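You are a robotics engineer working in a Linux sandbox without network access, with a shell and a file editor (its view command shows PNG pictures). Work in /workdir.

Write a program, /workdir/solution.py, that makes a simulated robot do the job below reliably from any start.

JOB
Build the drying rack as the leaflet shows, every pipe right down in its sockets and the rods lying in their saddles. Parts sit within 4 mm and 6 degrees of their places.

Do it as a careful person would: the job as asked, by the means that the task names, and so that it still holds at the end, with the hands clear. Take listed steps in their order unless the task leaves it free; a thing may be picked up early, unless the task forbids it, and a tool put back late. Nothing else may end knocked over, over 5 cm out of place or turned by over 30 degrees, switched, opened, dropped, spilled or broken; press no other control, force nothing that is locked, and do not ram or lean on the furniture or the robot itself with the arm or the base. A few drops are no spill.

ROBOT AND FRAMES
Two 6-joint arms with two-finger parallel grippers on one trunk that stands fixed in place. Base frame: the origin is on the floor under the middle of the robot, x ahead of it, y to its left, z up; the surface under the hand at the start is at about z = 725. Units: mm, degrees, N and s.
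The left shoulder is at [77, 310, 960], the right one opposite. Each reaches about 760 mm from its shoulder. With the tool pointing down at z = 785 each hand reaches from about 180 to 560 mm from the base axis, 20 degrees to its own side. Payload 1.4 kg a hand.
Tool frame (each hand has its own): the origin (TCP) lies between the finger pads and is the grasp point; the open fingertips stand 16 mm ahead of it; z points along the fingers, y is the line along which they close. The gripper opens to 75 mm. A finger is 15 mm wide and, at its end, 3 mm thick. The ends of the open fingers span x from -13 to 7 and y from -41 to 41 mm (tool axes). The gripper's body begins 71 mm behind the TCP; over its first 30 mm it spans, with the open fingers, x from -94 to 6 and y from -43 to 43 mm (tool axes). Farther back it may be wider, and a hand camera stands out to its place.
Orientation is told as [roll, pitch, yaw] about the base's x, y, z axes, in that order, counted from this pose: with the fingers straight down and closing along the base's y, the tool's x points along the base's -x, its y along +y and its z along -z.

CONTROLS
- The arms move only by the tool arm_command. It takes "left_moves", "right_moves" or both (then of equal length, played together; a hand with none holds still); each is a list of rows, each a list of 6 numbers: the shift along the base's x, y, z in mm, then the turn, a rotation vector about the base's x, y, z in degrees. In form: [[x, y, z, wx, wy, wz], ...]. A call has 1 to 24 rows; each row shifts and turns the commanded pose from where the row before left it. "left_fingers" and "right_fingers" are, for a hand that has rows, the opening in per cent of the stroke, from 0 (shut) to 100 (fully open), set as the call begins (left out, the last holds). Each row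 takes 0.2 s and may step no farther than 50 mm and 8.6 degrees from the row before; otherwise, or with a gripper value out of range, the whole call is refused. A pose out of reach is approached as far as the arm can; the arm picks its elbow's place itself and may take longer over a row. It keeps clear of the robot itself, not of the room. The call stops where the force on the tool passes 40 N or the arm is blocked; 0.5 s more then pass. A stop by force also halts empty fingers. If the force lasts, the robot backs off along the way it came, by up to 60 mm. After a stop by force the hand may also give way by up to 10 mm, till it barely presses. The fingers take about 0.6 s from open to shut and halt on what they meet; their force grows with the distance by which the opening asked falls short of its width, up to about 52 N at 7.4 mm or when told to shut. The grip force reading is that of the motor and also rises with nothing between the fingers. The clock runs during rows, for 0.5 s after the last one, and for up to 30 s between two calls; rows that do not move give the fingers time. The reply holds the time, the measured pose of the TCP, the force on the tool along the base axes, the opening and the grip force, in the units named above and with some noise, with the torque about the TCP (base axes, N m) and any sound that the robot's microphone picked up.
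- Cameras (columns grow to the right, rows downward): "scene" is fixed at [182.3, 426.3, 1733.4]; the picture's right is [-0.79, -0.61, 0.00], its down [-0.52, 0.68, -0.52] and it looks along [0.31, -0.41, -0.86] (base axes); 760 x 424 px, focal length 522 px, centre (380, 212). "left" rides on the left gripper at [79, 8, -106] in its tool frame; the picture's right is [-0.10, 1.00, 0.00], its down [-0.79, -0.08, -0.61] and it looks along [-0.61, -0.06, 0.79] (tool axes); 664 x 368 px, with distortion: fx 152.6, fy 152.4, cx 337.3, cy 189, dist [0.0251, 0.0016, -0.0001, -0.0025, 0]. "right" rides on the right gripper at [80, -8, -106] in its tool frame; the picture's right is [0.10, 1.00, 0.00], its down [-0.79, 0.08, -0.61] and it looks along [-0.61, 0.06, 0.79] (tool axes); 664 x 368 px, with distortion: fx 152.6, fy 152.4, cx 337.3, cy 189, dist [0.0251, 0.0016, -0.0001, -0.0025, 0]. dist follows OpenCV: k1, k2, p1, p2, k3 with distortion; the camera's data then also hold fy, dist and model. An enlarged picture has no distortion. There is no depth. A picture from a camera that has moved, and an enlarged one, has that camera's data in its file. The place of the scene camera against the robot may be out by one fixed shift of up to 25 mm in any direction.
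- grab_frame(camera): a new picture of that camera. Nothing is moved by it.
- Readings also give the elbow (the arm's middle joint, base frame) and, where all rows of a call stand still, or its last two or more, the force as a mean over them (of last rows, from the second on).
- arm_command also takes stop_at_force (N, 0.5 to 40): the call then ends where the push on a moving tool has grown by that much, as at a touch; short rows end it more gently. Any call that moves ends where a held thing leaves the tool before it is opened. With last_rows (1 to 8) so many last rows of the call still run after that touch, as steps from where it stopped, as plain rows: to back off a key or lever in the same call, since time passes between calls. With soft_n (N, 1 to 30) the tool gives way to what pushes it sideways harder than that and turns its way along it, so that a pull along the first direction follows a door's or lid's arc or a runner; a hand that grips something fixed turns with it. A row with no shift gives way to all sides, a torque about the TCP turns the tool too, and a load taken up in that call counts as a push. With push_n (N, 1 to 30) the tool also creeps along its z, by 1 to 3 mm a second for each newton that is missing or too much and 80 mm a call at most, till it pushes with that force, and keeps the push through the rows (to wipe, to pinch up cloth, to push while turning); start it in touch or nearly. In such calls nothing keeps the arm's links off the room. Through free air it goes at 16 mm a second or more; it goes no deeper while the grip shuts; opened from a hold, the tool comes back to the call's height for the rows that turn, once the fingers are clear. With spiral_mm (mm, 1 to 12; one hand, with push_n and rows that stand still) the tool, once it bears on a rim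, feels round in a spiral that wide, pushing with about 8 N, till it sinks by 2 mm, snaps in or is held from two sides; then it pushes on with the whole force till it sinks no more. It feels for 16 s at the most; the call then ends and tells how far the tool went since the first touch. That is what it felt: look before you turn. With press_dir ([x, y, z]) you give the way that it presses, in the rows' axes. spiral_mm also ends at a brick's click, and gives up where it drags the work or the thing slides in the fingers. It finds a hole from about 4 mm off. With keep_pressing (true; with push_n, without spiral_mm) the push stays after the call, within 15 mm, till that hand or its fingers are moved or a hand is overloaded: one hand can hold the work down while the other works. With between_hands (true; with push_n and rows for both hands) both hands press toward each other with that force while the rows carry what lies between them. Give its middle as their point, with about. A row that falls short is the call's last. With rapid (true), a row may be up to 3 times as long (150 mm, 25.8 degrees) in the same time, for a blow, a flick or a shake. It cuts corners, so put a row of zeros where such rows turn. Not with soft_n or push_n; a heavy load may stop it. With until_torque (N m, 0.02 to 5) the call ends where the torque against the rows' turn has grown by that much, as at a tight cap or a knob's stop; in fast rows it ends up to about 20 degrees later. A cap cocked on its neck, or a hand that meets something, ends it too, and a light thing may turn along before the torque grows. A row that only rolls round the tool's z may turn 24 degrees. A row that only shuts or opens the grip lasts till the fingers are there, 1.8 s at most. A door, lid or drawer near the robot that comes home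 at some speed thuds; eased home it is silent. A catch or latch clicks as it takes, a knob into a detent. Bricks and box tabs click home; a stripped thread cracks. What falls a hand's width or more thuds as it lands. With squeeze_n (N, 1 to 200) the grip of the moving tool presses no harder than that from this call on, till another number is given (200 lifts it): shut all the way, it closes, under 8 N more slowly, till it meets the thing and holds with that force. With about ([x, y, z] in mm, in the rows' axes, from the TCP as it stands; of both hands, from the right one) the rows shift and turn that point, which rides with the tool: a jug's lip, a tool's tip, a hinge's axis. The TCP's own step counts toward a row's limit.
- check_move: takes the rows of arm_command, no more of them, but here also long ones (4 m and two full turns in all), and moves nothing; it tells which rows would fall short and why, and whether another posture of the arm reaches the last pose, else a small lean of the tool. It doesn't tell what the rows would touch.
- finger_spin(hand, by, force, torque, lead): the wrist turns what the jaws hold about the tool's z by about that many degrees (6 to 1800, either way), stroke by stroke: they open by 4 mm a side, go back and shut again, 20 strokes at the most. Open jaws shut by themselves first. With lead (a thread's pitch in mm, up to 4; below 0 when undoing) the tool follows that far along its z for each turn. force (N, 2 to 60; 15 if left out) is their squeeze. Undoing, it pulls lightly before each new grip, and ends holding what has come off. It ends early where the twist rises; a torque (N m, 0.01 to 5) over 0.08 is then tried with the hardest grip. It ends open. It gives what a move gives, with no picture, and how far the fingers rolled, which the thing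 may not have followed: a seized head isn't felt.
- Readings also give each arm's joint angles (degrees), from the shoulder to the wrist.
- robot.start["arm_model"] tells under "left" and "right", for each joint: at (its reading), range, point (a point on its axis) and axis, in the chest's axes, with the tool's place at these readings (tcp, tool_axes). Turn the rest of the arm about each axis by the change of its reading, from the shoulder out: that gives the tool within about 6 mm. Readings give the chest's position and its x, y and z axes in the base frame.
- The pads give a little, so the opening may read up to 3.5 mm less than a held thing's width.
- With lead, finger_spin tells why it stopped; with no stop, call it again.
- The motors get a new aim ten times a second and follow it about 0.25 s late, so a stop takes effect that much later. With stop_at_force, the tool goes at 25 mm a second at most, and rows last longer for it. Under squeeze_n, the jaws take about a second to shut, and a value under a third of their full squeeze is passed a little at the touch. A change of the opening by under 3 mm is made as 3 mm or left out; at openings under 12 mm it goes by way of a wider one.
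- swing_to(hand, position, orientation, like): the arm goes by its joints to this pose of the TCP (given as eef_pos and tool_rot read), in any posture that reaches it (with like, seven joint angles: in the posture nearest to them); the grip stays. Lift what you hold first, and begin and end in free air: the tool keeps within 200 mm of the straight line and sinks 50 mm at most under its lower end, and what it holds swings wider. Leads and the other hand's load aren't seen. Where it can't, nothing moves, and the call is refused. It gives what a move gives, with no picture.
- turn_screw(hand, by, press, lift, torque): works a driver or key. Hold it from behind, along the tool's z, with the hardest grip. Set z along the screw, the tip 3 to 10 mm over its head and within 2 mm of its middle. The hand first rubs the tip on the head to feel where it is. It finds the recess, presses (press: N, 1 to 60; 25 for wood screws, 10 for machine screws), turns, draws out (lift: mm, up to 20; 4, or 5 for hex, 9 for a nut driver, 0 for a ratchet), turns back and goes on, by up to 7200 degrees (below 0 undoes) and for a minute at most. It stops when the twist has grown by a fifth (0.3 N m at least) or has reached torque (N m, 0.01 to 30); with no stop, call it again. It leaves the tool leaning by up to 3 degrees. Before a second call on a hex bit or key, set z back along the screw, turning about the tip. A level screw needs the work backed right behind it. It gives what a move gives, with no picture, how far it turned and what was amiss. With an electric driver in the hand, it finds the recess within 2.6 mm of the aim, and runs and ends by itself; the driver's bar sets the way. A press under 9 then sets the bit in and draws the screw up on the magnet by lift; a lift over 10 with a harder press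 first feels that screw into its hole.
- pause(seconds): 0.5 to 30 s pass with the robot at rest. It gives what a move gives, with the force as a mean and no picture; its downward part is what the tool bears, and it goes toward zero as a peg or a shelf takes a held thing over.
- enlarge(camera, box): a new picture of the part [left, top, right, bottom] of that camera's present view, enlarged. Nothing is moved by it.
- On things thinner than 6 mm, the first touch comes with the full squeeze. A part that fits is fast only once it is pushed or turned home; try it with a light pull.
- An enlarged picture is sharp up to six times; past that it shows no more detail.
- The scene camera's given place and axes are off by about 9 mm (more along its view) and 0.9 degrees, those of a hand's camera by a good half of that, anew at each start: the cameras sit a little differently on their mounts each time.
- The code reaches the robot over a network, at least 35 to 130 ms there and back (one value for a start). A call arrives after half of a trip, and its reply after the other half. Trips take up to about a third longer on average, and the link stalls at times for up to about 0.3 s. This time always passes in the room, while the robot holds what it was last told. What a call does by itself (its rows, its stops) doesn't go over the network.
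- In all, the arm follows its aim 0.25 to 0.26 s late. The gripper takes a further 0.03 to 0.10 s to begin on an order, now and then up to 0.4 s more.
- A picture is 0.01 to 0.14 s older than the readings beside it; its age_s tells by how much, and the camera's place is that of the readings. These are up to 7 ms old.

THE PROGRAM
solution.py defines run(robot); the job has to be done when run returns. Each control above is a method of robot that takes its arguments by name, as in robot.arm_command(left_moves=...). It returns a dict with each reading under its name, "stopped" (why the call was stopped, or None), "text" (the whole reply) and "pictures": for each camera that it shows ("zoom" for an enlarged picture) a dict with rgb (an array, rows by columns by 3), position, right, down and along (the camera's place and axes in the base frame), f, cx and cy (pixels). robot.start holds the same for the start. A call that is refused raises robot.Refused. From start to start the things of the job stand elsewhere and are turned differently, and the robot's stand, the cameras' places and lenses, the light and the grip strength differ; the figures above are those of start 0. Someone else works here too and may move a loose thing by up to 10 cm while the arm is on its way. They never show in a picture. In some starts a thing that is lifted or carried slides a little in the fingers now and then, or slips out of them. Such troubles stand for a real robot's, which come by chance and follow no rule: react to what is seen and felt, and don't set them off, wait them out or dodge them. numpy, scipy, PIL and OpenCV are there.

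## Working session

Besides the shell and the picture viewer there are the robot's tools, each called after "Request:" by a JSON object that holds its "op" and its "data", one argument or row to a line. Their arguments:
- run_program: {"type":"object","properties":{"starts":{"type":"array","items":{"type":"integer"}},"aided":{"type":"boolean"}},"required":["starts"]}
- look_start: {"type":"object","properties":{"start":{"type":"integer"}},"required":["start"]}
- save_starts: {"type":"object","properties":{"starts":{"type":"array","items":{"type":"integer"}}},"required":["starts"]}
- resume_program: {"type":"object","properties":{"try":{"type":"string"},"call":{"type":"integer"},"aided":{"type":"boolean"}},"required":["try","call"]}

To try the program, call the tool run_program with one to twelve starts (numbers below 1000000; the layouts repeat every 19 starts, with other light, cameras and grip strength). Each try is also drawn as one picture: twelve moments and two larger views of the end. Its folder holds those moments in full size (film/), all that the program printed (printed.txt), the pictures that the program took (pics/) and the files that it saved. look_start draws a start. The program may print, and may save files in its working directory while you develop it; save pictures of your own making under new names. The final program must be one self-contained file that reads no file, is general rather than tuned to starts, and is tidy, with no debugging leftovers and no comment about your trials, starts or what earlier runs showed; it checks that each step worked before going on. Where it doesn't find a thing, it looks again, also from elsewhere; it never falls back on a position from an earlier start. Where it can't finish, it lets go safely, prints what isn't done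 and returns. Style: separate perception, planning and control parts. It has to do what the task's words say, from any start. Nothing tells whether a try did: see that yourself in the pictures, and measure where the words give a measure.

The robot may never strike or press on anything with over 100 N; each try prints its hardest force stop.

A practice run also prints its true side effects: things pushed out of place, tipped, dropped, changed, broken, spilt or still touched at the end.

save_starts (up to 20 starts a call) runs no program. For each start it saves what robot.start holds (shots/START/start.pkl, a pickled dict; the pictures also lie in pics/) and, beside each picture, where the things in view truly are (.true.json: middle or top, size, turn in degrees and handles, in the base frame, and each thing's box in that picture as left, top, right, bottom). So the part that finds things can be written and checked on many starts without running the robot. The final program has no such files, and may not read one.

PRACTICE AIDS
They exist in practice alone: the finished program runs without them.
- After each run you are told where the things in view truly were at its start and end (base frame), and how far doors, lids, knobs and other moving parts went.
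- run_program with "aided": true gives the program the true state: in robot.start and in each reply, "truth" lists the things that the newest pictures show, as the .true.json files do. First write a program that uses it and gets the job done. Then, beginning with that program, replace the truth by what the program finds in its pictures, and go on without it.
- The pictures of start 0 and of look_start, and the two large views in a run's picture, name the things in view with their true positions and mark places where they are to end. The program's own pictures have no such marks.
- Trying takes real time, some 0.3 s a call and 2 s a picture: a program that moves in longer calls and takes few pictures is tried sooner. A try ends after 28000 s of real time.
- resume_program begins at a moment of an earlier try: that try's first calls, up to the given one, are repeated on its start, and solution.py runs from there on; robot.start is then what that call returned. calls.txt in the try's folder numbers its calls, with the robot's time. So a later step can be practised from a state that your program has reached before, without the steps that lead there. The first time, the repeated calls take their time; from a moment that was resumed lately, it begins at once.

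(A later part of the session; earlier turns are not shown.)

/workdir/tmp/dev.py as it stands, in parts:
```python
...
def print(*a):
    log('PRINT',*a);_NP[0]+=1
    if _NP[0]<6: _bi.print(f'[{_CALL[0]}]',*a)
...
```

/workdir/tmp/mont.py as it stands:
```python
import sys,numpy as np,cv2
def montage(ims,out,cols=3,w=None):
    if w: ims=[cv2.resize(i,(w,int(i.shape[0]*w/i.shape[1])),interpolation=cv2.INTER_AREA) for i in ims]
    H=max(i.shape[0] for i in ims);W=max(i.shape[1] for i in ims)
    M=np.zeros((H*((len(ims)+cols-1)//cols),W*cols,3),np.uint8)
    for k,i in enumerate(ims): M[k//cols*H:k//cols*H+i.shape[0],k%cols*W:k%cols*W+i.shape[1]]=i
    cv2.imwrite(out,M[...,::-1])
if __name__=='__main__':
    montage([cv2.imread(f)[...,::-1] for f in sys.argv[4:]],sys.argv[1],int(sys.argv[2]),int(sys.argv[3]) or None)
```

```bash
cd /workdir && cat src/g_eyes.py src/i_plan.py
```

```text
# ======================================================================================
# Perception 3: taking pictures and locating known things in them.
# ======================================================================================

class Eyes:
    def __init__(self, robot, world):
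        self.robot, self.world, self.lenses = robot, world, robot.start["pictures"]

    def pixels(self, name, points):
        """Where points of the room lie in a camera's plain picture."""
        lens, V = self.lenses[name], apply(inv(self.world.cameras[name].pose()), points)
        xy = V[:, :2] / np.maximum(V[:, 2:], 0.3 * np.linalg.norm(V, axis=1, keepdims=True))
        k1, k2 = lens.get("dist", (0, 0))[:2]
        r2 = (xy * xy).sum(1, keepdims=True)
        return lens["f"] * xy * (1 + k1 * r2 + k2 * r2 * r2) + (lens["cx"], lens["cy"])

    def take(self, name, points, margin=8.0):
        """An enlarged picture that holds these points."""
        size = np.array(self.lenses[name]["rgb"].shape[1::-1])
        uv = np.clip(self.pixels(name, points), 0, size)
        half = size * np.clip(((np.ptp(uv, axis=0) + 2 * margin) / size).max(), 1 / 6, 1 if name == "scene" else 0.75) / 2
        middle = np.clip((uv.min(0) + uv.max(0)) / 2, half, size - half)
        box = [int(round(v)) for v in np.r_[middle - half, middle + half]]
        picture = Picture(self.robot.enlarge(camera=name, box=box)["pictures"]["zoom"])
        picture.name = name
        if name in self.world.hands:
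            hand = self.world.hands[name]
            hand.moved_to(picture.read @ inv(hand.read_mount))
        return picture

    def blockers(self, name, skip):
        """What may hide things from a camera, in its frame."""
        back = inv(self.world.cameras[name].pose())
        found = [(body.shape, back @ body.pose(), 1.2) for body in self.world.things if body not in skip]
        for side, hand in self.world.hands.items():
            own = side == name
            if hand.fingers not in skip:
                found.append((gripper_shape(hand.width, not own), back @ hand.pose(), 1.2 if own else 5))
            if not own:
                found.append((arm_shape(hand.joint_points()), back, 10))
        return found

    def fit(self, picture, body, doubt=None):
        """Fits one body, starting from what is known of it; doubt adds to that uncertainty, in its parent's axes."""
        camera = self.world.cameras[picture.name]
        guess, cov = self.world.prior(camera, body)
        far = np.linalg.norm(guess[:3, 3])
        deep = np.r_[unit(guess[:3, 3]) * 0.003 * far, 0, 0, 0]
        noise = spread(0.12 + 0.00015 * far, 0.12) ** 2 + np.outer(deep, deep)
        if doubt is not None:
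            doubt = both((guess @ inv(body.T))[:3, :3]) @ doubt
            cov = cov + doubt @ doubt.T
        fit = Fit(picture, body.shape, guess, root_of(cov + noise), self.blockers(picture.name, [body])).solve()
        soften = np.linalg.inv(np.eye(6) + fit.info @ noise)
        fit.info, fit.pull = soften @ fit.info, soften @ fit.pull
        return fit

    def accept(self, fit, body):
        camera = self.world.cameras[fit.picture.name]
        self.world.observe(camera, body, fit.T, fit.info, fit.pull)
        body.seen_from.add((fit.picture.name, *np.rint(fit.picture.read[:3, 3] / 60)))

    def locate(self, picture, body, least=0.36):
        """Updates what is known of a body. True if it was seen, False if it is missing, None if it is hidden or far."""
        detail = picture.f / np.linalg.norm(self.world.relative(self.world.cameras[picture.name], body)[0][:3, 3])
        if detail < 0.45:
            return None
        fit = self.fit(picture, body)
        if fit.count >= 25 and not (fit.good(0.6) and fit.weakest > 0.45 and fit.z @ fit.z < 16):
            doubt = self.world.doubt(body)
            moved = self.fit(picture, body, doubt)
            if moved.good(least) and moved.count > 0.7 * fit.count and (
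                    moved.score + moved.weakest + 0.004 * (fit.z @ fit.z - moved.z @ moved.z) > fit.score + fit.weakest + 0.12):
                self.world.loosen(body, doubt)
                fit = moved
        if fit.good(least):
            self.accept(fit, body)
            return True
        return False if detail > 0.58 and (fit.share > 0.6 or fit.count > 120) else None

    def look(self, name, bodies, points=None):
        """Locates the bodies in one new picture of them, or of the points; tells for each what locate does."""
        if points is None:
            points = np.vstack([apply(body.pose(), body.shape.corners) for body in bodies])
        picture = self.take(name, points)
        return [self.locate(picture, body) for body in bodies]

    def shown(self, name, points):
        """The share of these points that a camera would see past the arms."""
        camera, lens = self.world.cameras[name].pose(), self.lenses[name]
        uv = self.pixels(name, points)
        clear = (uv > 0).all(1) & (uv < lens["rgb"].shape[1::-1]).all(1)
        for shape, T, margin in self.blockers(name, self.world.things):
            clear &= ~shape.hides(inv(T)[:3, 3], apply(inv(camera @ T), points), margin)
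        return clear.mean()

    def see_fingers(self, side):
        """Finds how a hand's camera sits, from the outline of its fingers."""
        fingers = self.world.hands[side].fingers
        fingers.shape = finger_outline(fingers.parent.width)
        fit = self.fit(self.take(side, apply(fingers.pose(), fingers.shape.corners)), fingers)
        if fit.good(0.5):
            self.accept(fit, fingers)
        return fit.good(0.5)


# ======================================================================================
# Perception 4: searching pictures for things whose places are not known.
# ======================================================================================

class Finder:
    def __init__(self, eyes):
        self.eyes, self.world = eyes, eyes.world

    def scan(self, name, points, kinds=(), thorough=False):
        """Checks all that is known in a new picture of the points, and searches it for the base and for these kinds."""
        world, picture = self.world, self.eyes.take(name, points)
        if world.base is None or self.eyes.locate(picture, world.base) is False:
            self.find_base(picture)
        if world.base is None:
            return
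        if world.block and self.eyes.locate(picture, world.block) is False:
            world.forget(world.block)
            world.block = None
        self.review(picture, world.loose())
        if world.block is None and (LONG in kinds or SHORT in kinds):
            self.find_block(picture)
        self.find_parts(picture, [k for k in kinds if thorough or k not in (LONG, SHORT)], thorough)

    def review(self, picture, parts):
        """Locates these parts anew; forgets and returns those that should be plain to see and are not."""
        gone = [part for part in parts if self.eyes.locate(picture, part, 0.33) is False]
        for part in gone:
            self.world.forget(part)
        return gone

    def trials(self, picture, shape, rest, count, area, kind=None, level=TABLE, slack=1.0):
        """Fits of a shape where it best matches a picture, in one rest; each with a pose in that rest and its spread."""
        world, camera = self.world, self.world.cameras[picture.name].pose()
        sweep, found = Sweep(picture, camera, level + rest.T[2, 3], 6 if kind else 8), []
        root = spread((7, 7, slack), (slack, slack, 3 * (rest.period > 0))) if kind else spread((12, 12, 0), (0, 0, 3))
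        anywhere = np.hstack([root, spread((300, 300, 0), (0, 0, 30 * (rest.period > 0)))])
        for T in sweep.poses(shape, rest.T, rest.period, area, count):
            if not (kind and world.overlapped(kind, T)):
                body = world.new(shape, T, root)
                found.append((self.eyes.fit(picture, body), T, anywhere))
                world.forget(body)
        return found

    def best_trial(self, picture, shape, period):
        trials = self.trials(picture, shape, Rest(np.eye(4), period), 3, WORK_AREA)
        return max([t for t in trials if t[0].good(0.55) and t[0].share > 0.45], key=lambda t: t[0].score, default=None)

    def find_base(self, picture):
        world, base = self.world, self.world.base
        things, world.things = world.things, [b for b in world.things if not base or base not in (b, b.parent)]
        found, world.things = self.best_trial(picture, BASE, np.pi), things
        if found:
            fit, T, root = found
            if base is None:
                base = world.base = world.new(BASE, T, root)
            if T[:3, 0] @ base.T[:3, 0] < 0:
                T, fit.T = [X @ pose(R=rot(EZ * np.pi)) for X in (T, fit.T)]
            world.put(base, None, T, root)
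            self.eyes.accept(fit, base)

    def find_block(self, picture):
        """Searches for the block with its pipes, and takes each pipe to be on its peg until a picture denies it."""
        world, found = self.world, self.best_trial(picture, FULL_BLOCK, 2 * np.pi)
        if found:
            fit, T, root = found
            block = world.new(BLOCK, T, root)
            self.eyes.accept(fit, block)
            pipes = [world.new(kind.shape, peg, spread((0.7, 0.7, 0.5), (0.7, 0.7, 0)), block, kind)
                     for kind, peg in PEGS if not world.overlapped(kind, block.T @ peg)]
            for pipe in pipes:
                world.attach(pipe, None)
            gone = self.review(picture, pipes)
            if len(gone) < 2:
                world.block = block
            else:
                for body in {block, *pipes} - {*gone}:
                    world.forget(body)

    def find_parts(self, picture, kinds, thorough):
        """Searches a picture for more parts of these kinds: as laid out, or if thorough in any rest."""
        world, trials = self.world, []
        board = apply(world.base.pose(), BASE.corners)[:, :2]
        for kind in kinds:
            searches = [(kind.rests[0], TABLE, 1.0, WORK_AREA)]
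            if thorough:
                searches += [(rest, TABLE, 5.0, WORK_AREA) for rest in kind.rests[1:]]
                searches += [(rest, TABLE + BOARD, 5.0, (board.min(0), board.max(0))) for rest in kind.rests[-2:]]
            for rest, level, slack, area in searches:
                count = 4 + len([b for b in world.things if b.kind is kind])
                trials += [(*t, kind, rest) for t in self.trials(picture, kind.shape, rest, count, area, kind, level, slack)]
        camera = world.cameras[picture.name].pose()
        for fit, T, root, kind, rest in sorted(trials, key=lambda t: -t[0].score - t[0].weakest):
            if fit.good(0.4) and fit.share > 0.6 and fit.coloured_like(kind) and not world.overlapped(kind, camera @ fit.T):
                part = world.new(kind.shape, T, root, None, kind)
                part.holder = rest.holder
                self.eyes.accept(fit, part)


# ======================================================================================
# Planning: grips, views and ways that the arms reach and that keep clear of everything.
# ======================================================================================

def placed_balls(T, balls):
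    """The balls as they lie for each of the poses T."""
    P = balls[:, :3] @ np.swapaxes(T[..., :3, :3], -1, -2) + T[..., None, :3, 3]
    return np.concatenate([P, np.broadcast_to(balls[:, 3:], P.shape[:-1] + (2,))], -1)


def slid(T, directions, distances):
    """For each of the poses T, that pose shifted along its direction by each of the distances."""
    out = np.repeat(T[:, None], len(distances), 1)
    out[..., :3, 3] += np.reshape(directions, (-1, 1, 3)) * np.array(distances)[:, None]
    return out


def way_out(T):
    """The most upward direction in which open jaws at T can leave what is between them."""
    return unit(EZ - T[..., :3, 1] * T[..., 2:3, 1] - 0.05 * T[..., :3, 2])


def open_width(kind):
    return 2 * kind.radius + 14


class Room:
    """The obstacles for one hand as they are now, without some things."""

    def __init__(self, world, side, skip=(), floor=TABLE, other_arm=True):
        self.hand, self.floor = world.hands[side], floor
        other = world.hands["left" if side == "right" else "right"]
        solids = [(b.shape, b.pose()) for b in world.things if b not in skip and b.parent is not self.hand]
        solids += [(gripper_shape(STROKE, True), other.pose()), (arm_shape(other.joint_points()), np.eye(4))] * other_arm
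        self.solids = [(shape, inv(T)) for shape, T in solids + world.fixtures()]

    def plus(self, shape, T):
        room = copy.copy(self)
        room.solids = self.solids + [(shape, inv(T))]
        return room

    def crowding(self, balls):
        """For each ball: 0 if it has the room it wants, 1 if it touches something, more if it goes in."""
        flat = balls.reshape(-1, 5)
        centres, reach, gap = flat[:, :3], flat[:, 3] + flat[:, 4], flat[:, 2] - self.floor
        columns = np.ascontiguousarray(centres.T)
        for shape, back in self.solids:
            corners = apply(inv(back), shape.corners)
            near = np.flatnonzero(columns[2] - reach < corners[:, 2].max())
            for k in (0, 1):
                near = near[(columns[k, near] + reach[near] > corners[:, k].min())
                            & (columns[k, near] - reach[near] < corners[:, k].max())]
            if len(near):
                gap[near] = np.minimum(gap[near], shape.distance(apply(back, centres[near])))
        return np.maximum((reach - gap) / flat[:, 4], 0).reshape(balls.shape[:-1])

    def along(self, path, in_hand):
        """The worst crowding of the arm, and of the balls in its tool frame, at each of these joint readings."""
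        balls = []
        for q in path:
            joints = self.hand.joint_points(q)
            links = np.vstack([np.linspace(joints[2], joints[3], 6)[2:], joints[4]])
            balls.append(np.vstack([placed_balls(self.hand.pose(q), in_hand), np.c_[links, np.tile((40, 20), (5, 1))]]))
        return self.crowding(np.array(balls)).max(1)


def strain(hand, T):
    """A cost for each of the tool poses T that grows toward the arm's limits, and is infinite beyond them."""
    q, stretch = hand.joints_for_many(T)
    free = np.minimum(q - hand.kin.limits[:, 0], hand.kin.limits[:, 1] - q) / DEG - (0, 0, 20, 0, 10, 0)
    cost = (np.clip(1 - free / (20, 15, 35, 15, 40, 25), 0, None) ** 2).sum(-1) * 3
    return np.where((free.min(-1) > 3) & (stretch > 1), cost, np.inf)


@functools.cache
def grips_of(kind):
    """Poses of the tool in the part's frame at which nothing but the pads touches the part, and their costs."""
    rows = list(itertools.product(kind.spots, range(0, 360, 10), [0] if kind.spins else range(0, 360, 10), (1, 8)))
    grips = np.array([pose((0, 0, spot), rot(EZ * spin * DEG) @ rot(EY * tilt * DEG)) @ pose((3, 0, -depth))
                      for spot, tilt, spin, depth in rows])
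    spot, _, _, depth = np.array(rows).T
    costs = 0.06 * depth + (np.maximum(20 - (kind.half - spot), 0) / 8 if kind in (LONG, SHORT) else spot / 30)
    balls = gripper_balls(2 * kind.radius, "left")
    fine = np.array([(kind.shape.distance(P[:, :3]) - balls[:, 3] > np.where(balls[:, 2] > -60, -0.2, 8)).all()
                     for P in placed_balls(grips, balls)])
    return grips[fine], costs[fine]


class Station:
    """The ways in which one hand can hold a part at one pose, with a cost for each grip (or the given one) and twin."""

    def __init__(self, room, kind, T, grip=None, way=way_out):
        self.bare, self.room, self.kind, self.way = room, room.plus(kind.shape, T), kind, way
        grips, self.grip_costs = grips_of(kind) if grip is None else (grip[None], np.zeros(1))
        self.tools = T @ kind.twins[None] @ grips[:, None]
        lean = np.arccos(np.clip(-self.tools[..., 2, 2], -1, 1))
        self.costs = strain(room.hand, self.tools) + (lean / (50 * DEG)) ** 2 + 2 * self.tools[..., 2, 1] ** 2
        self.checked = np.isinf(self.costs)

    def check(self, grips, twins):
        """Adds the cost of crowding on the way in and out, and on the way up with the part."""
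        T, hand = self.tools[grips, twins], self.room.hand
        ways, lifted = slid(T, self.way(T), (0, 12, 28, 50)), slid(T, EZ, (15, 35))
        crowding = np.where(np.isinf(strain(hand, ways[:, -1]) + strain(hand, lifted[:, -1])), np.inf, 0)
        wide, shut = [gripper_balls(width, hand.side) for width in (open_width(self.kind), 2 * self.kind.radius)]
        for room, poses, balls in ((self.room, ways[:, :1], wide), (self.room, ways[:, 1:], wide), (self.bare, lifted, shut)):
            left = crowding < 0.85
            if left.any():
                crowding[left] = np.maximum(crowding[left], room.crowding(placed_balls(poses[left], balls)).max((1, 2)))
        self.costs[grips, twins] += np.where(crowding < 0.85, 5 * crowding ** 2, np.inf)
        self.checked[grips, twins] = True


def best_grip(stations, limit=np.inf):
    """The cheapest grip that serves at all stations: its cost and the tool's pose at each; or None."""
    own = stations[0].grip_costs
    while True:
        least = np.array([s.costs.min(1) for s in stations])
        total = own + least.sum(0)
        grip = total.argmin()
        if total[grip] >= limit:
            return None
        twins = [s.costs[grip].argmin() for s in stations]
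        if all(s.checked[grip, twin] for s, twin in zip(stations, twins)):
            return total[grip], [s.tools[grip, twin] for s, twin in zip(stations, twins)]
        for k, s in enumerate(stations):
            if not s.checked[grip, twins[k]]:
                others = own + np.delete(least, k, 0).sum(0)
                totals = np.where(s.checked, np.inf, s.costs + others[:, None]).ravel()
                batch = np.argsort(totals)[:80]
                s.check(*np.unravel_index(batch[np.isfinite(totals[batch])], s.costs.shape))


def views(room, point, distance, before=()):
    """Clear tool poses from which the hand's camera sees a point, best first; unlike the view directions before."""
    hand, sight = room.hand, np.array([-np.sin(14 * DEG), 0, np.cos(14 * DEG)])
    turns = np.array([rot(EZ * azimuth * DEG) @ rot(-EY * lean * DEG) @ TOOL_DOWN @ rot(EZ * roll * DEG)
                      for azimuth in range(-120, 121, 20) for lean in (0, 15, 30, 45, 60) for roll in (-40, 0, 40)])
    T = np.tile(np.eye(4), (len(turns), 1, 1))
    T[:, :3, :3], T[:, :3, 3] = turns, point - turns @ (sight * distance + hand.camera.T[:3, 3])
    costs = strain(hand, T) + (1 + turns[:, 2, 2]) * 2 + 0.3 * np.abs(hand.joints_for_many(T)[0] - hand.q).sum(1)
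    for direction in before:
        costs += 4 * np.exp(-((turns @ sight - direction) ** 2).sum(1) / 0.2)
    costs[room.crowding(placed_balls(T, gripper_balls(STROKE, hand.side) + (0, 0, 0, 0, 25))).max(1) > 0] = np.inf
    return [T[i] for i in np.argsort(costs) if np.isfinite(costs[i])]


def raised(hand, T, rise):
    """Joint readings for T raised that much, and drawn toward the shoulder if need be; or None."""
    inward = unit((hand.kin.points[0] - T[:3, 3]) * (1, 1, 0))
    for share in (0, 0.3, 0.6, 1.0):
        up = shifted(T, (EZ + inward * share) * rise)
        if np.isfinite(strain(hand, up)):
            return hand.joints_for(up)
    return None


def between(corners, hand, step):
    """Joint readings through the corners, about step mm of the tool's way apart."""
    path = []
    for a, b in zip(corners, corners[1:]):
        move = hand.kin.jacobian((a + b) / 2) @ (b - a)
        length = max(np.linalg.norm(move[:3]), 200 * np.linalg.norm(move[3:]), 150 * np.abs(b - a).max())
        path += list(np.linspace(a, b, int(length / step) + 2)[1:])
    return path


def worst_between(crowding):
    """The worst crowding on a way, but for the stretches that lead straight out of a tight start and into a tight end."""
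    for _ in range(2):
        while len(crowding) > 1 and crowding[1] < crowding[0] - 0.04:
            crowding = crowding[1:]
        crowding = crowding[::-1]
    return crowding.max()


def find_way(room, goal, balls):
    """Corners of a clear way in joint space from where the hand is to the tool pose goal; or None."""
    hand = room.hand
    start, ends = hand.pose(), [hand.q, hand.joints_for(goal)]
    wide = balls * (1, 1, 1, 1, 0) + (0, 0, 0, 0, 22)
    allowed = max(0.25, room.along(ends, balls).max() + 0.1)
    low, best = max(start[2, 3], goal[2, 3]), (0.9, None)
    for top in (None, low, low + 30, low + 60, low + 100, low + 150, low + 200):
        tops = [] if top is None else [raised(hand, T, top - T[2, 3]) for T in (start, goal)]
        if any(q is None for q in tops):
            continue
        middle = tops or ends
        across = worst_between(room.along(middle[:1] + between(middle, hand, 15), wide))
        upright = [q for pair in zip(ends, tops) for q in between(pair, hand, 15)]
        if across < best[0] and (not tops or room.along(upright, balls).max() <= allowed):
            best = across, ends[:1] + tops + ends[1:]
            if across < 0.1:
                break
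    return best[1]


def rest_pose(world, side, focus):
    """A clear pose for an idle hand: drawn in, far from the base, and out of the scene camera's sight of focus."""
    hand, room, eye = world.hands[side], Room(world, side, floor=TABLE + 200), world.cameras["scene"].pose()[:3, 3]
    outward, balls, options = 1 if side == "left" else -1, gripper_balls(STROKE, side), []
    for turn, reach, lean in itertools.product(range(0, 61, 10), (230, 290), (0, 15)):
        R = rot(EZ * outward * turn * DEG)
        T = pose(hand.kin.points[0] * (1, 1, 0) + R @ (reach, 0, 1030), R @ rot(-EY * lean * DEG) @ TOOL_DOWN)
        q = hand.joints_for(T)
        hidden = arm_shape(hand.joint_points(q)).hides(eye, focus, 20)
        hidden |= gripper_shape(STROKE, True).hides(apply(inv(T), eye), apply(inv(T), focus), 20)
        options.append((strain(hand, T) + 30 * room.along([q], balls + (0, 0, 0, 0, 15))[0] + 3 * hidden.mean() - turn / 40, T))
    return min(options, key=lambda option: option[0])[1]


class Joint:
    """A held part and the place where it is to go: their geometry as now known."""

    def __init__(self, world, part, place):
        self.base, self.hand, self.part, self.place = world.base, part.parent, part, place
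        self.carriers = [c.part for c in place.carriers if c]

    def mouths(self):
        """Where the sockets or saddles are, in the room."""
        frames = [c.part.pose() @ inv(c.home) if c else self.base.pose() for c in self.place.carriers]
        return np.array([apply(T, mouth) for T, mouth in zip(frames, self.place.mouths)])

    def seat(self):
        """The pose that the part is to have, given where its carriers are."""
        base, mouths = self.base.pose(), self.mouths()
        drawn = apply(base, self.place.mouths)
        R = rot(turn_between(drawn[1] - drawn[0], mouths[1] - mouths[0])) if len(mouths) > 1 else np.eye(3)
        return pose(mouths.mean(0), R) @ pose(-drawn.mean(0)) @ base @ self.place.home

    def tool(self, height):
        """The tool's pose with the part's feet at that height over the mouths."""
        return shifted(self.seat() @ inv(self.part.T), EZ * (height + self.place.depth))

    def gaps(self):
        """From each mouth to the foot that is to enter it."""
        return apply(self.part.pose() @ inv(self.place.home), self.place.mouths - EZ * self.place.depth) - self.mouths()

    def surroundings(self):
        around = np.array(list(itertools.product((-35, 35), (-35, 35), (-25, 25))))
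        return np.vstack([*(self.mouths()[:, None] + around), apply(self.part.pose(), self.part.shape.corners)])

    def hover(self, height, aside):
        """The tool's pose from which the shoulder joint alone lowers the part into its mouths, the weights of
        a miss from there, and that joint's turn per mm down."""
        hand, mouths = self.hand, self.mouths()
        entry = shifted(self.tool(-0.5), self.base.pose()[:3, :2] @ aside)
        q = hand.joints_for(entry)
        shoulder = hand.kin.jacobian(q + hand.offsets)[:, 1]
        levers = [lever_matrix(m - entry[:3, 3]) for m in mouths]
        rise = np.mean(levers, 0)[2]
        rate = -1 / (rise @ shoulder)
        landed = np.eye(6) + np.outer(shoulder, rise) * rate
        rows = [lever[:2] @ landed / (0.55 * len(mouths) ** 0.5) for lever in levers]
        rows += [landed[3:5] / (1.2 * DEG), [(levers[0] - levers[-1])[2] @ landed / 1.5, rise / (0.5 * height)]]
        q[1] -= rate * (height + 0.5)
        return hand.pose(q), np.vstack(rows), rate
```

```bash
cd /workdir && cat tmp/dev.py; echo ------; cat tmp/lib.py; echo ------; cat tmp/exp8.py; ls runs tmp
```

```text
# ---------------- development wrappers ----------------
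import pickle, time as _time, traceback as _tb, builtins as _bi
np.set_printoptions(precision=1,suppress=True,linewidth=250)
U6=np.r_[1,1,1,DEG,DEG,DEG]
_LOG=open('log.txt','w');_W=[None];_PICS=[];_N=[0];_CALL=[0,0.]
def log(*a): _bi.print(f'[{_CALL[0]} {_CALL[1]:.0f}s]',*a,file=_LOG,flush=True)
_NP=[0]
def print(*a):
    log('PRINT',*a);_NP[0]+=1
    if _NP[0]<6: _bi.print(f'[{_CALL[0]}]',*a)
def _name(w,b): return b.kind.name+'#%d'%w.nodes.index(b) if b.kind else 'base' if b is w.base else 'fingers' if isinstance(b.parent,Hand) else 'block' if b is w.block else 'trial'
def _flush():
    while _PICS:
        p=_PICS.pop(); cv2.imwrite(f'v{p.n:03d}.jpg',p.im[...,::-1],[cv2.IMWRITE_JPEG_QUALITY,80])
def _wrap(cls,name,before=None,after=None):
    f=getattr(cls,name)
    def g(self,*a,**k):
        if before: before(self,*a,**k)
        r=f(self,*a,**k)
        if after: after(r,self,*a,**k)
        return r
    setattr(cls,name,g)
def _taken(p,self,*a,**k): _flush();_N[0]+=1;p.n=_N[0];p.im=p.rgb.copy();_PICS.append(p)
_wrap(Eyes,'take',None,_taken)
def _fitted(f,self,picture,body,doubt=None):
    nm=_name(self.world,body)
    if nm=='trial' or f.count==0: return
    C=self.world.cameras[picture.name].pose(); d=both(C[:3,:3])@difference(f.T,f.guess)/U6
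    log(f'   v{picture.n} {picture.name[0]} f{picture.f:.0f} {nm}{"?" if doubt is not None else ""} s{f.score:.2f} w{f.weakest:.2f} n{f.count} sh{f.share:.2f} z{np.linalg.norm(f.z):.1f} d{d}')
    if doubt is None:
        for u in picture.project(f.samples(f.guess,spacing=12)[0]+f.guess[:3,3]): cv2.circle(picture.im,(int(u[0]*8),int(u[1]*8)),5,(255,255,0),-1,cv2.LINE_AA,3)
_wrap(Eyes,'fit',None,_fitted)
def _acc(self,f,body):
    for u in f.picture.project(f.samples(f.T,spacing=7)[0]+f.T[:3,3]): cv2.circle(f.picture.im,(int(u[0]*8),int(u[1]*8)),5,(255,0,255),-1,cv2.LINE_AA,3)
    if not body.seen_from: log(f'   v{f.picture.n} NEW',_name(self.world,body),f's{f.score:.2f} w{f.weakest:.2f}',(self.world.cameras[f.picture.name].pose()@f.T)[:3,3])
_wrap(Eyes,'accept',_acc)
_wrap(World,'forget',lambda w,b:log('   FORGET',_name(w,b),b.pose()[:3,3]) if b.kind or b.seen_from else None)
_wrap(Worker,'survey',lambda s,*a:log('SURVEY',a),lambda r,s,*a:log('SURVEYED',[(_name(s.world,b),len(b.seen_from),*b.pose()[:3,3].round().astype(int).tolist()) for b in s.world.things],'ends',s.world.right_end,s.world.back_end))
_lean=lambda T:round(np.degrees(np.arccos(-T[2,2])))
_wrap(Worker,'pick',lambda s,arm,part,T:log('PICK',arm.side,_name(s.world,part),part.pose()[:3,3],'lean',_lean(T),'grip',(inv(T)@part.pose())[:3,3]),lambda r,s,arm,part,T:log('  picked w',arm.hand.width,part.T[:3,3]))
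_wrap(Worker,'insert',lambda s,arm,place:log('INSERT',arm.side,place.kind.name,place.T[:3,3],(s.world.base.pose()@place.T)[:3,3]))
_wrap(Worker,'lower',lambda s,arm,j,rate:log('  LOWER lean',_lean(arm.hand.pose()),j.gaps().ravel(),j.part.T[:3,3]),lambda r,s,arm,j,rate:log('  ->',r,j.gaps().ravel(),arm.reply[arm.side+'_force']))
_wrap(Arm,'trim',lambda s,T,W,*a:setattr(s,'_m',(np.linalg.norm(W@difference(T,s.hand.pose())),_CALL[0])),lambda r,s,T,W,*a:log(f'  trim {s._m[0]:.1f} -> {np.linalg.norm(W@difference(T,s.hand.pose())):.1f} in',_CALL[0]-s._m[1]))
_wrap(Arm,'pulse',lambda s,step:setattr(s,'_q',s.hand.q.copy()),lambda r,s,step:log('      pulse',np.array2string(step/DEG,precision=2),np.array2string((s.hand.q-s._q)/DEG,precision=2),s.hand.pose()[:3,3],s.reply[s.side+'_force']))
_MOT=[]
_wrap(Arm,'take',None,lambda r,s,reply:_MOT.append(np.r_[_CALL[0],s.side=='left',s.aim,s.hand.q,reply[s.side+'_force'],reply[s.side+'_torque'],reply.get(s.side+'_mean force',[np.nan]*3)]))
_wrap(Arm,'dip',None,lambda r,s,a:log('  dipped',s.hand.pose()[:3,3],s.reply[s.side+'_force']))
_wrap(Job,'verify',None,lambda r,s,arm,place:log('  VERIFY',r,difference(place.part.T,place.home)/U6 if place.part else None))
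_wrap(Job,'recover',lambda s,t:log('RECOVER',repr(t),''.join(_tb.format_tb(t.__traceback__)[-4:]).replace('\n',' ')[-500:]))
class _Robot:
    def __init__(self,r): self._r=r;self.start=r.start;self.Refused=r.Refused
    def __getattr__(self,n):
        def f(**k):
            r=getattr(self._r,n)(**k);_CALL[0]+=1;_CALL[1]=r.get('time_s',_CALL[1])
            for l in r['text'].split('\n'):
                if l and n=='arm_command' and not l.startswith(('time_s','left_','right_','chest','left joints allow','right joints allow')): log('TEXT',l[:200])
            if r.get('stopped'): log('STOPPED',r['text'][:400].replace('\n',' '))
            elif 'sound' in r['text'] or 'hear' in r['text']: log('SOUND',[l for l in r['text'].split('\n') if 'sound' in l or 'hear' in l])
            return r
        return f

def _known():
    g={k:v for k,v in globals().items() if isinstance(v,(type,Kind,Shape)) and not k.startswith('_') and getattr(v,'__module__',__name__)==__name__}
    for k in ('LONG','SHORT','TEE','ELBOW','ROD'):
        g[k+'.shape']=globals()[k].shape
    g['cradle']=ROD.rests[0].holder;g['robot']=_W[0];g['way_out']=way_out
    return g
class _P(pickle.Pickler):
    def persistent_id(self,o):
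        if isinstance(o,np.ndarray) and o.dtype==np.uint8 and o.ndim==3: return 'rgb %d %d'%o.shape[:2]
        return self.ids.get(id(o))
class _U(pickle.Unpickler):
    def persistent_load(self,k): return np.zeros((*map(int,k.split()[1:]),3),np.uint8) if k.startswith('rgb ') else _known()[k]
_JOB=[None]
def _save(*a,**k):
    with open(f's{_CALL[0]}.pkl','wb') as f:
        p=_P(f);p.ids={id(v):k for k,v in _known().items()};p.dump((_JOB[0],_CALL,_N))
def _load(path):
    job,c,n=_U(open(path,'rb')).load();_CALL[:]=c;_N[:]=n;_JOB[0]=job
    return job
_wrap(Job,'__init__',lambda s,r:_JOB.__setitem__(0,s))
_wrap(Job,'fill',_save);_wrap(Worker,'insert',_save)
_run=run
def run(robot):
    _W[0]=_Robot(robot)
    try:
        if 'RESUME' in globals(): globals().get('experiment',lambda j:j.build())(_load('/workdir/runs/'+RESUME))
        else: _run(_W[0])
    except Exception:
        log(_tb.format_exc());_bi.print(_tb.format_exc()[-150:])
    finally:
        np.save('mot.npy',np.array(_MOT));_flush();log('END cpu',round(_time.process_time()))
------
import sys,pickle,time,glob,os
for _f in sorted(glob.glob('/workdir/src/[a-y]_*.py')): exec(compile(open(_f).read(),_f,'exec'))
sys.path.insert(0,'/workdir/tmp')
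from mont import montage
from scipy.optimize import least_squares
np.set_printoptions(precision=2,suppress=True,linewidth=200)
U6=np.r_[1,1,1,DEG,DEG,DEG]
def drawfit(F,T=None,z=1,im=None,col=(255,0,255),spacing=5):
    T=F.T if T is None else T
    if im is None: im=cv2.resize(F.picture.rgb,None,fx=z,fy=z,interpolation=cv2.INTER_CUBIC)
    P=F.samples(T,spacing=spacing)[0]
    for u in (F.picture.project(P+T[:3,3])+.5)*z-.5: cv2.circle(im,(int(u[0]*8),int(u[1]*8)),4,col,-1,cv2.LINE_AA,3)
    return im
exec(open('/workdir/tmp/truth.py').read())
------
RESUME='015_start3/s70.pkl'
def experiment(job):
    W=job.worker;arm=W.arms['left'];out=[]
    for reach in (450,520,560,580,595,603,560,450):
        R=rot(-EZ*40*DEG)
        T=pose(arm.kin.points[0]*(1,1,0)+R@(reach,0,880),R@rot(-EY*30*DEG)@TOOL_DOWN)
        if not out: arm.travel([arm.hand.q,arm.hand.joints_for(shifted(arm.hand.pose(),EZ*110)),arm.hand.joints_for(shifted(T,EZ*60))])
        arm.travel([arm.hand.q,arm.hand.joints_for(T)])
        q0=arm.hand.joints_for(T);A=np.array([1.2,3,3,3,2.5,2.5])*DEG*(1,1,-1,1,1,1);rec=[]
        for s in (1,-1,1,-1):
            arm.send(list(np.linspace(arm.aim,q0+s*A,6)[1:])+[q0+s*A]*2);rec.append((np.sign(s*A),arm.aim-arm.hand.q))
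        up=np.nanmean([np.where(s>0,e,np.nan) for s,e in rec],0);dn=np.nanmean([np.where(s<0,e,np.nan) for s,e in rec],0)
        f=lambda x:np.array2string(x/DEG,precision=2)
        log(reach,'q',q0/DEG,'read',(np.array(arm.reply['left_joint angles'])[arm.kin.used]-arm.hand.q/DEG).round(2),'mid',f((up+dn)/2),'half',f((up-dn)/2))
runs:
002_start9
003_start9
004_start13
004_start9
005_start9
006_start9
007_start13
007_start9
008_start9
009_start13
009_start9
010_start13
010_start9
011_start0
011_start1
011_start11
011_start12
011_start16
011_start17
011_start2
011_start3
011_start4
011_start5
011_start6
011_start7
012_start1
012_start2
012_start3
012_start9
013_start1
013_start2
013_start3
013_start9
014_start2
015_start1
015_start2
015_start3
015_start9
016_start14
016_start2
016_start3
016_start9
017_start3

tmp:
a.png
an1.py
an10.py
an11.py
an12.py
an2.py
an3.py
an4.py
an5.py
an6.py
an7.py
an8.py
an9.py
b.png
body1.py
dev.py
dims.py
exp1.py
exp2.py
exp3.py
exp4.py
exp5.py
exp6.py
exp7.py
exp8.py
f2.py
fake.py
fits.pkl
foc.py
foc2.py
foc3.py
foc4.pkl
foc4.py
kin0.py
lib.py
m.png
mont.py
o1.txt
o2.txt
plot.py
room1.png
room1.py
room2.py
sc0.png
sc12.png
sc18.png
sc6.png
se1.py
se2.py
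se2_0.pkl
se2_7.pkl
se3.py
se4.py
se4_0.png
se4_9.png
se5.py
se6.py
se7.py
se8.py
t1.py
t2.py
t3.py
t4.py
t5.py
t6.py
top0.png
top1.png
top11.png
top12.png
top16.png
top17.png
top2.png
top3.png
top4.png
top5.png
top7.png
truth.py
vis0.py
```

```bash
cd /workdir/runs; for d in 015_start*; do echo "== $d"; grep -E "INSERT|  -> |PRINT|END" $d/log.txt | awk '/INSERT/{printf "\n%s %s %s %s %s:",$1,$2,$4,$5,$6;next} /->/{printf " %s",$4;next} {printf " %s",$0}' | cut -c1-200; echo; done; ls -la --time-style=full-iso 015_start1 | head -8; ls -la --time-style=full-iso 015_start1/v001.jpg 015_start1/log.txt 014_start2/log.txt
```

```text
== 015_start1

[65 187s] right long pipe: True
[95 240s] left long pipe: True
[146 311s] left long pipe: True
[198 388s] left long pipe: True
[223 432s] left tee rail: False True
[285 527s] left tee rail: True
[336 604s] right rod [: True
[389 684s] right rod [: True
[415 724s] right short pipe: False False True
[479 819s] left short pipe: False True
[549 922s] left short pipe: True
[585 979s] left short pipe: True
[612 1030s] right elbow rail: False True
[693 1146s] right elbow rail: False False False False False False True
[931 1488s] right rod [: True
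[982 1565s] right rod [: False True [1045 1658s] END cpu 162

== 015_start2

[70 251s] left long pipe: False False False True
[173 378s] left long pipe: False False False False False False False [399 668s] PRINT trouble: the part did not go in
[400 670s] left long pipe: [400 670s] PRINT trouble: the place cannot be reached with this grip
[401 672s] left long pipe: [401 672s] PRINT trouble: the place cannot be reached with this grip
[402 675s] left long pipe: [402 675s] PRINT trouble: the place cannot be reached with this grip [404 683s] END cpu 152

== 015_start3

[70 222s] left long pipe: False False False False False False False [289 517s] PRINT trouble: the part did not go in
[290 519s] left long pipe: False False False False False False False [508 810s] PRINT trouble: the part did not go in
[509 812s] left long pipe: False False False False False False False [702 1068s] PRINT trouble: the part did not go in
[703 1070s] left long pipe: False False False False False False False [896 1325s] PRINT trouble: the part did not go in [898 1335s] END cpu 133

== 015_start9

[34 102s] left long pipe: True
[73 157s] left long pipe: False True
[104 198s] left long pipe: True
[132 247s] left long pipe: False True
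[167 304s] left tee rail: False False False False False False False [386 607s] PRINT trouble: the part did not go in
[387 610s] left tee rail: False False False False True
[561 858s] left tee rail: True
[614 937s] right rod [: True
[665 1013s] right rod [: True
[699 1070s] left short pipe: False False False [775 1172s] PRINT trouble: a joint could not be seen
[776 1175s] left short pipe: [798 1202s] PRINT trouble: a joint could not be seen
[799 1205s] left short pipe: [821 1232s] PRINT trouble: a joint could not be seen [823 1241s] END cpu 128

total 16856
drwxr-xr-x  4 agent agent    4096 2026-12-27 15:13:34.294598451 +0000 .
drwxr-xr-x 45 agent agent    4096 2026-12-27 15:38:13.198608262 +0000 ..
-rw-r--r--  1 agent agent   24631 1970-01-01 00:00:00.000000000 +0000 calls.txt
drwxr-xr-x  2 agent agent    4096 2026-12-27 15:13:33.958598449 +0000 film
-rw-r--r--  1 agent agent 1587021 1970-01-01 00:00:00.000000000 +0000 film.png
-rw-r--r--  1 agent agent  150789 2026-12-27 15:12:36.142598066 +0000 log.txt
drwxr-xr-x  2 agent agent   20480 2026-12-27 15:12:28.454598015 +0000 pics
-rw-r--r-- 1 agent agent 150789 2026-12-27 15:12:36.142598066 +0000 015_start1/log.txt
-rw-r--r-- 1 agent agent  61743 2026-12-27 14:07:34.018572181 +0000 015_start1/v001.jpgls: cannot access '014_start2/log.txt': No such file or directory
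```

```bash
cd /workdir/runs; cat 017_start3/log.txt | cut -c1-200; cat 016_start2/log.txt | cut -c1-200 | head -30; cat ../tmp/exp7.py
```

```text
[76 237s] 450 q [ 40.9  23.6 101.5  22.2  89.4  -2.2] read [-0.1 -0.  -0.1  0.1 -0.1 -0. ] mid [ 0.01 -0.09 -0.51  0.11  0.01  0.06] half [0.45 1.33 1.01 0.97 0.76 0.53]
[82 249s] 520 q [40.7 38.7 78.  30.7 89.3 -2.3] read [-0.  -0.  -0.1  0.1 -0.  -0.1] mid [ 0.01 -0.01 -0.77  0.26  0.07  0.13] half [0.43 1.49 1.06 0.89 0.69 0.63]
[88 262s] 560 q [40.7 49.2 59.8 38.3 89.3 -2.4] read [ 0.  -0.  -0.   0.  -0.1 -0.1] mid [-0.01  0.   -0.77  0.15  0.03  0.16] half [0.39 1.65 1.24 1.01 0.7  0.63]
[94 275s] 580 q [40.6 55.9 47.4 44.  89.3 -2.4] read [-0.   0.1 -0.2  0.1 -0.1 -0. ] mid [-0.   -0.12 -0.69  0.05 -0.   -0.  ] half [0.39 1.68 1.08 0.87 0.69 0.63]
[100 287s] 595 q [40.6 63.2 33.6 50.5 89.3 -2.4] read [ 0.  -0.  -0.1  0.1 -0.  -0. ] mid [-0.03  0.07 -0.91  0.45  0.04  0.08] half [0.36 1.88 1.15 1.08 0.58 0.49]
[106 300s] 603 q [40.6 72.3 15.4 59.5 89.3 -2.4] read [ 0.  -0.2  0.3 -0.1  0.  -0. ] mid [-0.02  2.18 -5.79  2.57 -0.05  0.01] half [0.41 2.21 2.37 1.61 0.74 0.53]
[112 312s] 560 q [40.7 49.2 59.8 38.3 89.3 -2.4] read [-0.1 -0.   0.1 -0.   0.   0. ] mid [-0.05 -0.19 -0.5  -0.08 -0.05  0.01] half [0.4  1.8  1.31 1.18 0.65 0.55]
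[118 326s] 450 q [ 40.9  23.6 101.5  22.2  89.4  -2.2] read [ 0.1 -0.1  0.1 -0.1  0.  -0. ] mid [-0.01 -0.25 -0.28 -0.11  0.07  0.14] half [0.47 1.31 0.99 0.87 0.75 0.55]
[118 326s] END cpu 1
[174 633s] END cpu 4
def _run(robot):
    job=Job(robot);W=job.worker;out=[];rng=np.random.default_rng(1)
    for arm in W.arms.values():
        sg=-1 if arm.side=='left' else 1
        for reach,lean,turn,roll in ((300,0,10,0),(450,0,20,0),(550,30,30,0),(630,48,40,0),(430,25,25,70)):
            R=rot(EZ*sg*turn*DEG)
            T=pose(arm.kin.points[0]*(1,1,0)+R@(reach,0,950),R@rot(EZ*roll*DEG)@rot(-EY*lean*DEG)@TOOL_DOWN)
            W.park(W.other(arm));W.parked.discard(arm)
            arm.travel([arm.hand.q,arm.hand.joints_for(T)])
            q0=arm.hand.q.copy();A=np.array([1.2,3,3,3,2.5,2.5])*DEG*(1,1,-1,1,1,1);rec=[]
            for s in (1,-1,1,-1):
                arm.send(list(np.linspace(arm.aim,q0+s*A,6)[1:])+[q0+s*A]*2);rec.append((np.sign(s*A),arm.aim-arm.hand.q))
            up=np.nanmean([np.where(s>0,e,np.nan) for s,e in rec],0);dn=np.nanmean([np.where(s<0,e,np.nan) for s,e in rec],0)
            c,h=(up+dn)/2,(up-dn)/2;res=[]
            for mode in range(4):
                for k in range(3):
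                    t=q0+rng.normal(size=6)*0.5*DEG
                    amp=[np.linspace(2.2,1,10),np.linspace(3,1,18),np.repeat(np.linspace(1.8,0.9,8),2),np.repeat(np.linspace(1.6,0.8,7),3)][mode]
                    sign=(-1.)**(np.arange(len(amp))//[1,1,2,3][mode])
                    arm.send([t+c+s*a*h*(1,1,-1,1,1,1) for s,a in zip(sign,amp)]+[t+c]*2);res.append(arm.hand.q-t)
            out.append(dict(side=arm.side,q=q0,rec=rec,up=up,dn=dn,res=res,reach=reach))
        arm.travel([arm.hand.q,arm.hand.joints_for(pose(arm.kin.points[0]*(1,1,0)+(280,0,1030),TOOL_DOWN))])
    pickle.dump(out,open('band.pkl','wb'))
```

```bash
cd /workdir/runs; cat > ../tmp/an13.py <<'E'
import pickle,numpy as np,glob
np.set_printoptions(precision=2,suppress=True,linewidth=200)
D=np.pi/180
for d in sorted(glob.glob('/workdir/runs/016*')):
    try: o=pickle.load(open(d+'/band.pkl','rb'))
    except Exception as e: print(d,e);continue
    print(d)
    for r in o:
        res=np.array(r['res']).reshape(4,3,6)/D
        print(r['side'][0],r['reach'],'mid',(r['up']+r['dn'])/2/D,'half',(r['up']-r['dn'])/2/D,'dith',res[1].mean(0), res[1].std(0))
E
python3 ../tmp/an13.py | cut -c1-220
```

```text
/workdir/runs/016_start14 [Errno 2] No such file or directory: '/workdir/runs/016_start14/band.pkl'
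/workdir/runs/016_start2
l 300 mid [-0.   -0.1  -0.15 -0.02 -0.1   0.07] half [0.28 1.09 0.86 0.66 0.53 0.5 ] dith [ 0.    0.13 -0.03 -0.05 -0.05  0.09] [0.05 0.03 0.1  0.06 0.03 0.09]
l 450 mid [  4.84   9.05 -11.57   2.26   0.62   1.34] half [-0.04  1.45  1.99  1.39  0.3   0.36] dith [ 0.48 -3.7   7.24 -3.96  0.12  0.6 ] [0.12 0.12 0.06 0.05 0.18 0.15]
l 550 mid [  3.77   9.21 -11.03   1.46   2.37  -0.24] half [-0.09  1.26  1.89  1.84  0.06  0.44] dith [ 0.46 -2.82  5.   -2.89  0.12  0.43] [0.05 0.16 0.06 0.05 0.19 0.07]
l 630 mid [  2.56  10.25 -12.77   2.19   2.38  -1.87] half [-0.07  1.14  1.64  1.63  0.14  0.45] dith [ 0.2  -2.74  5.14 -2.99  0.2   0.16] [0.13 0.17 0.18 0.1  0.24 0.02]
l 430 mid [ 4.26  8.93 -7.65  0.65  0.67  1.38] half [-0.    0.89  1.43  1.55  0.42  0.58] dith [ 0.77 -1.8   3.74 -1.91  0.49  0.87] [0.16 0.12 0.14 0.1  0.04 0.09]
r 300 mid [ 0.04 -0.18 -0.03 -0.16  0.13  0.04] half [0.32 1.14 0.89 0.51 0.73 0.57] dith [ 0.1  -0.01  0.17 -0.36  0.13  0.16] [0.11 0.08 0.11 0.1  0.04 0.1 ]
r 450 mid [  4.73   9.47 -11.71   1.71   0.56   0.56] half [-0.06  1.43  1.87  1.31  0.48  0.32] dith [ 0.63 -3.65  7.18 -3.9   0.12  0.97] [0.06 0.2  0.3  0.17 0.14 0.07]
r 550 mid [  3.55   9.89 -11.81   1.45   2.25  -1.  ] half [-0.04  1.16  1.79  1.6   0.39  0.51] dith [ 0.55 -2.62  4.92 -2.59  0.34  0.63] [0.13 0.46 0.24 0.2  0.14 0.04]
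r 630 mid [  2.2   10.69 -13.17   1.64   2.12  -2.61] half [0.02 1.12 1.79 1.66 0.55 0.5 ] dith [ 0.3  -2.89  5.64 -3.5   0.26  0.4 ] [0.12 0.19 0.18 0.11 0.09 0.11]
r 430 mid [ 4.86  5.75 -3.64 -5.24  0.61  1.41] half [-0.11  0.96  1.4   1.39  0.54  0.06] dith [ 0.63 -1.69  2.57 -1.46 -0.29  0.58] [0.09 0.26 0.08 0.14 0.14 0.03]
/workdir/runs/016_start3 [Errno 2] No such file or directory: '/workdir/runs/016_start3/band.pkl'
/workdir/runs/016_start9 [Errno 2] No such file or directory: '/workdir/runs/016_start9/band.pkl'
```

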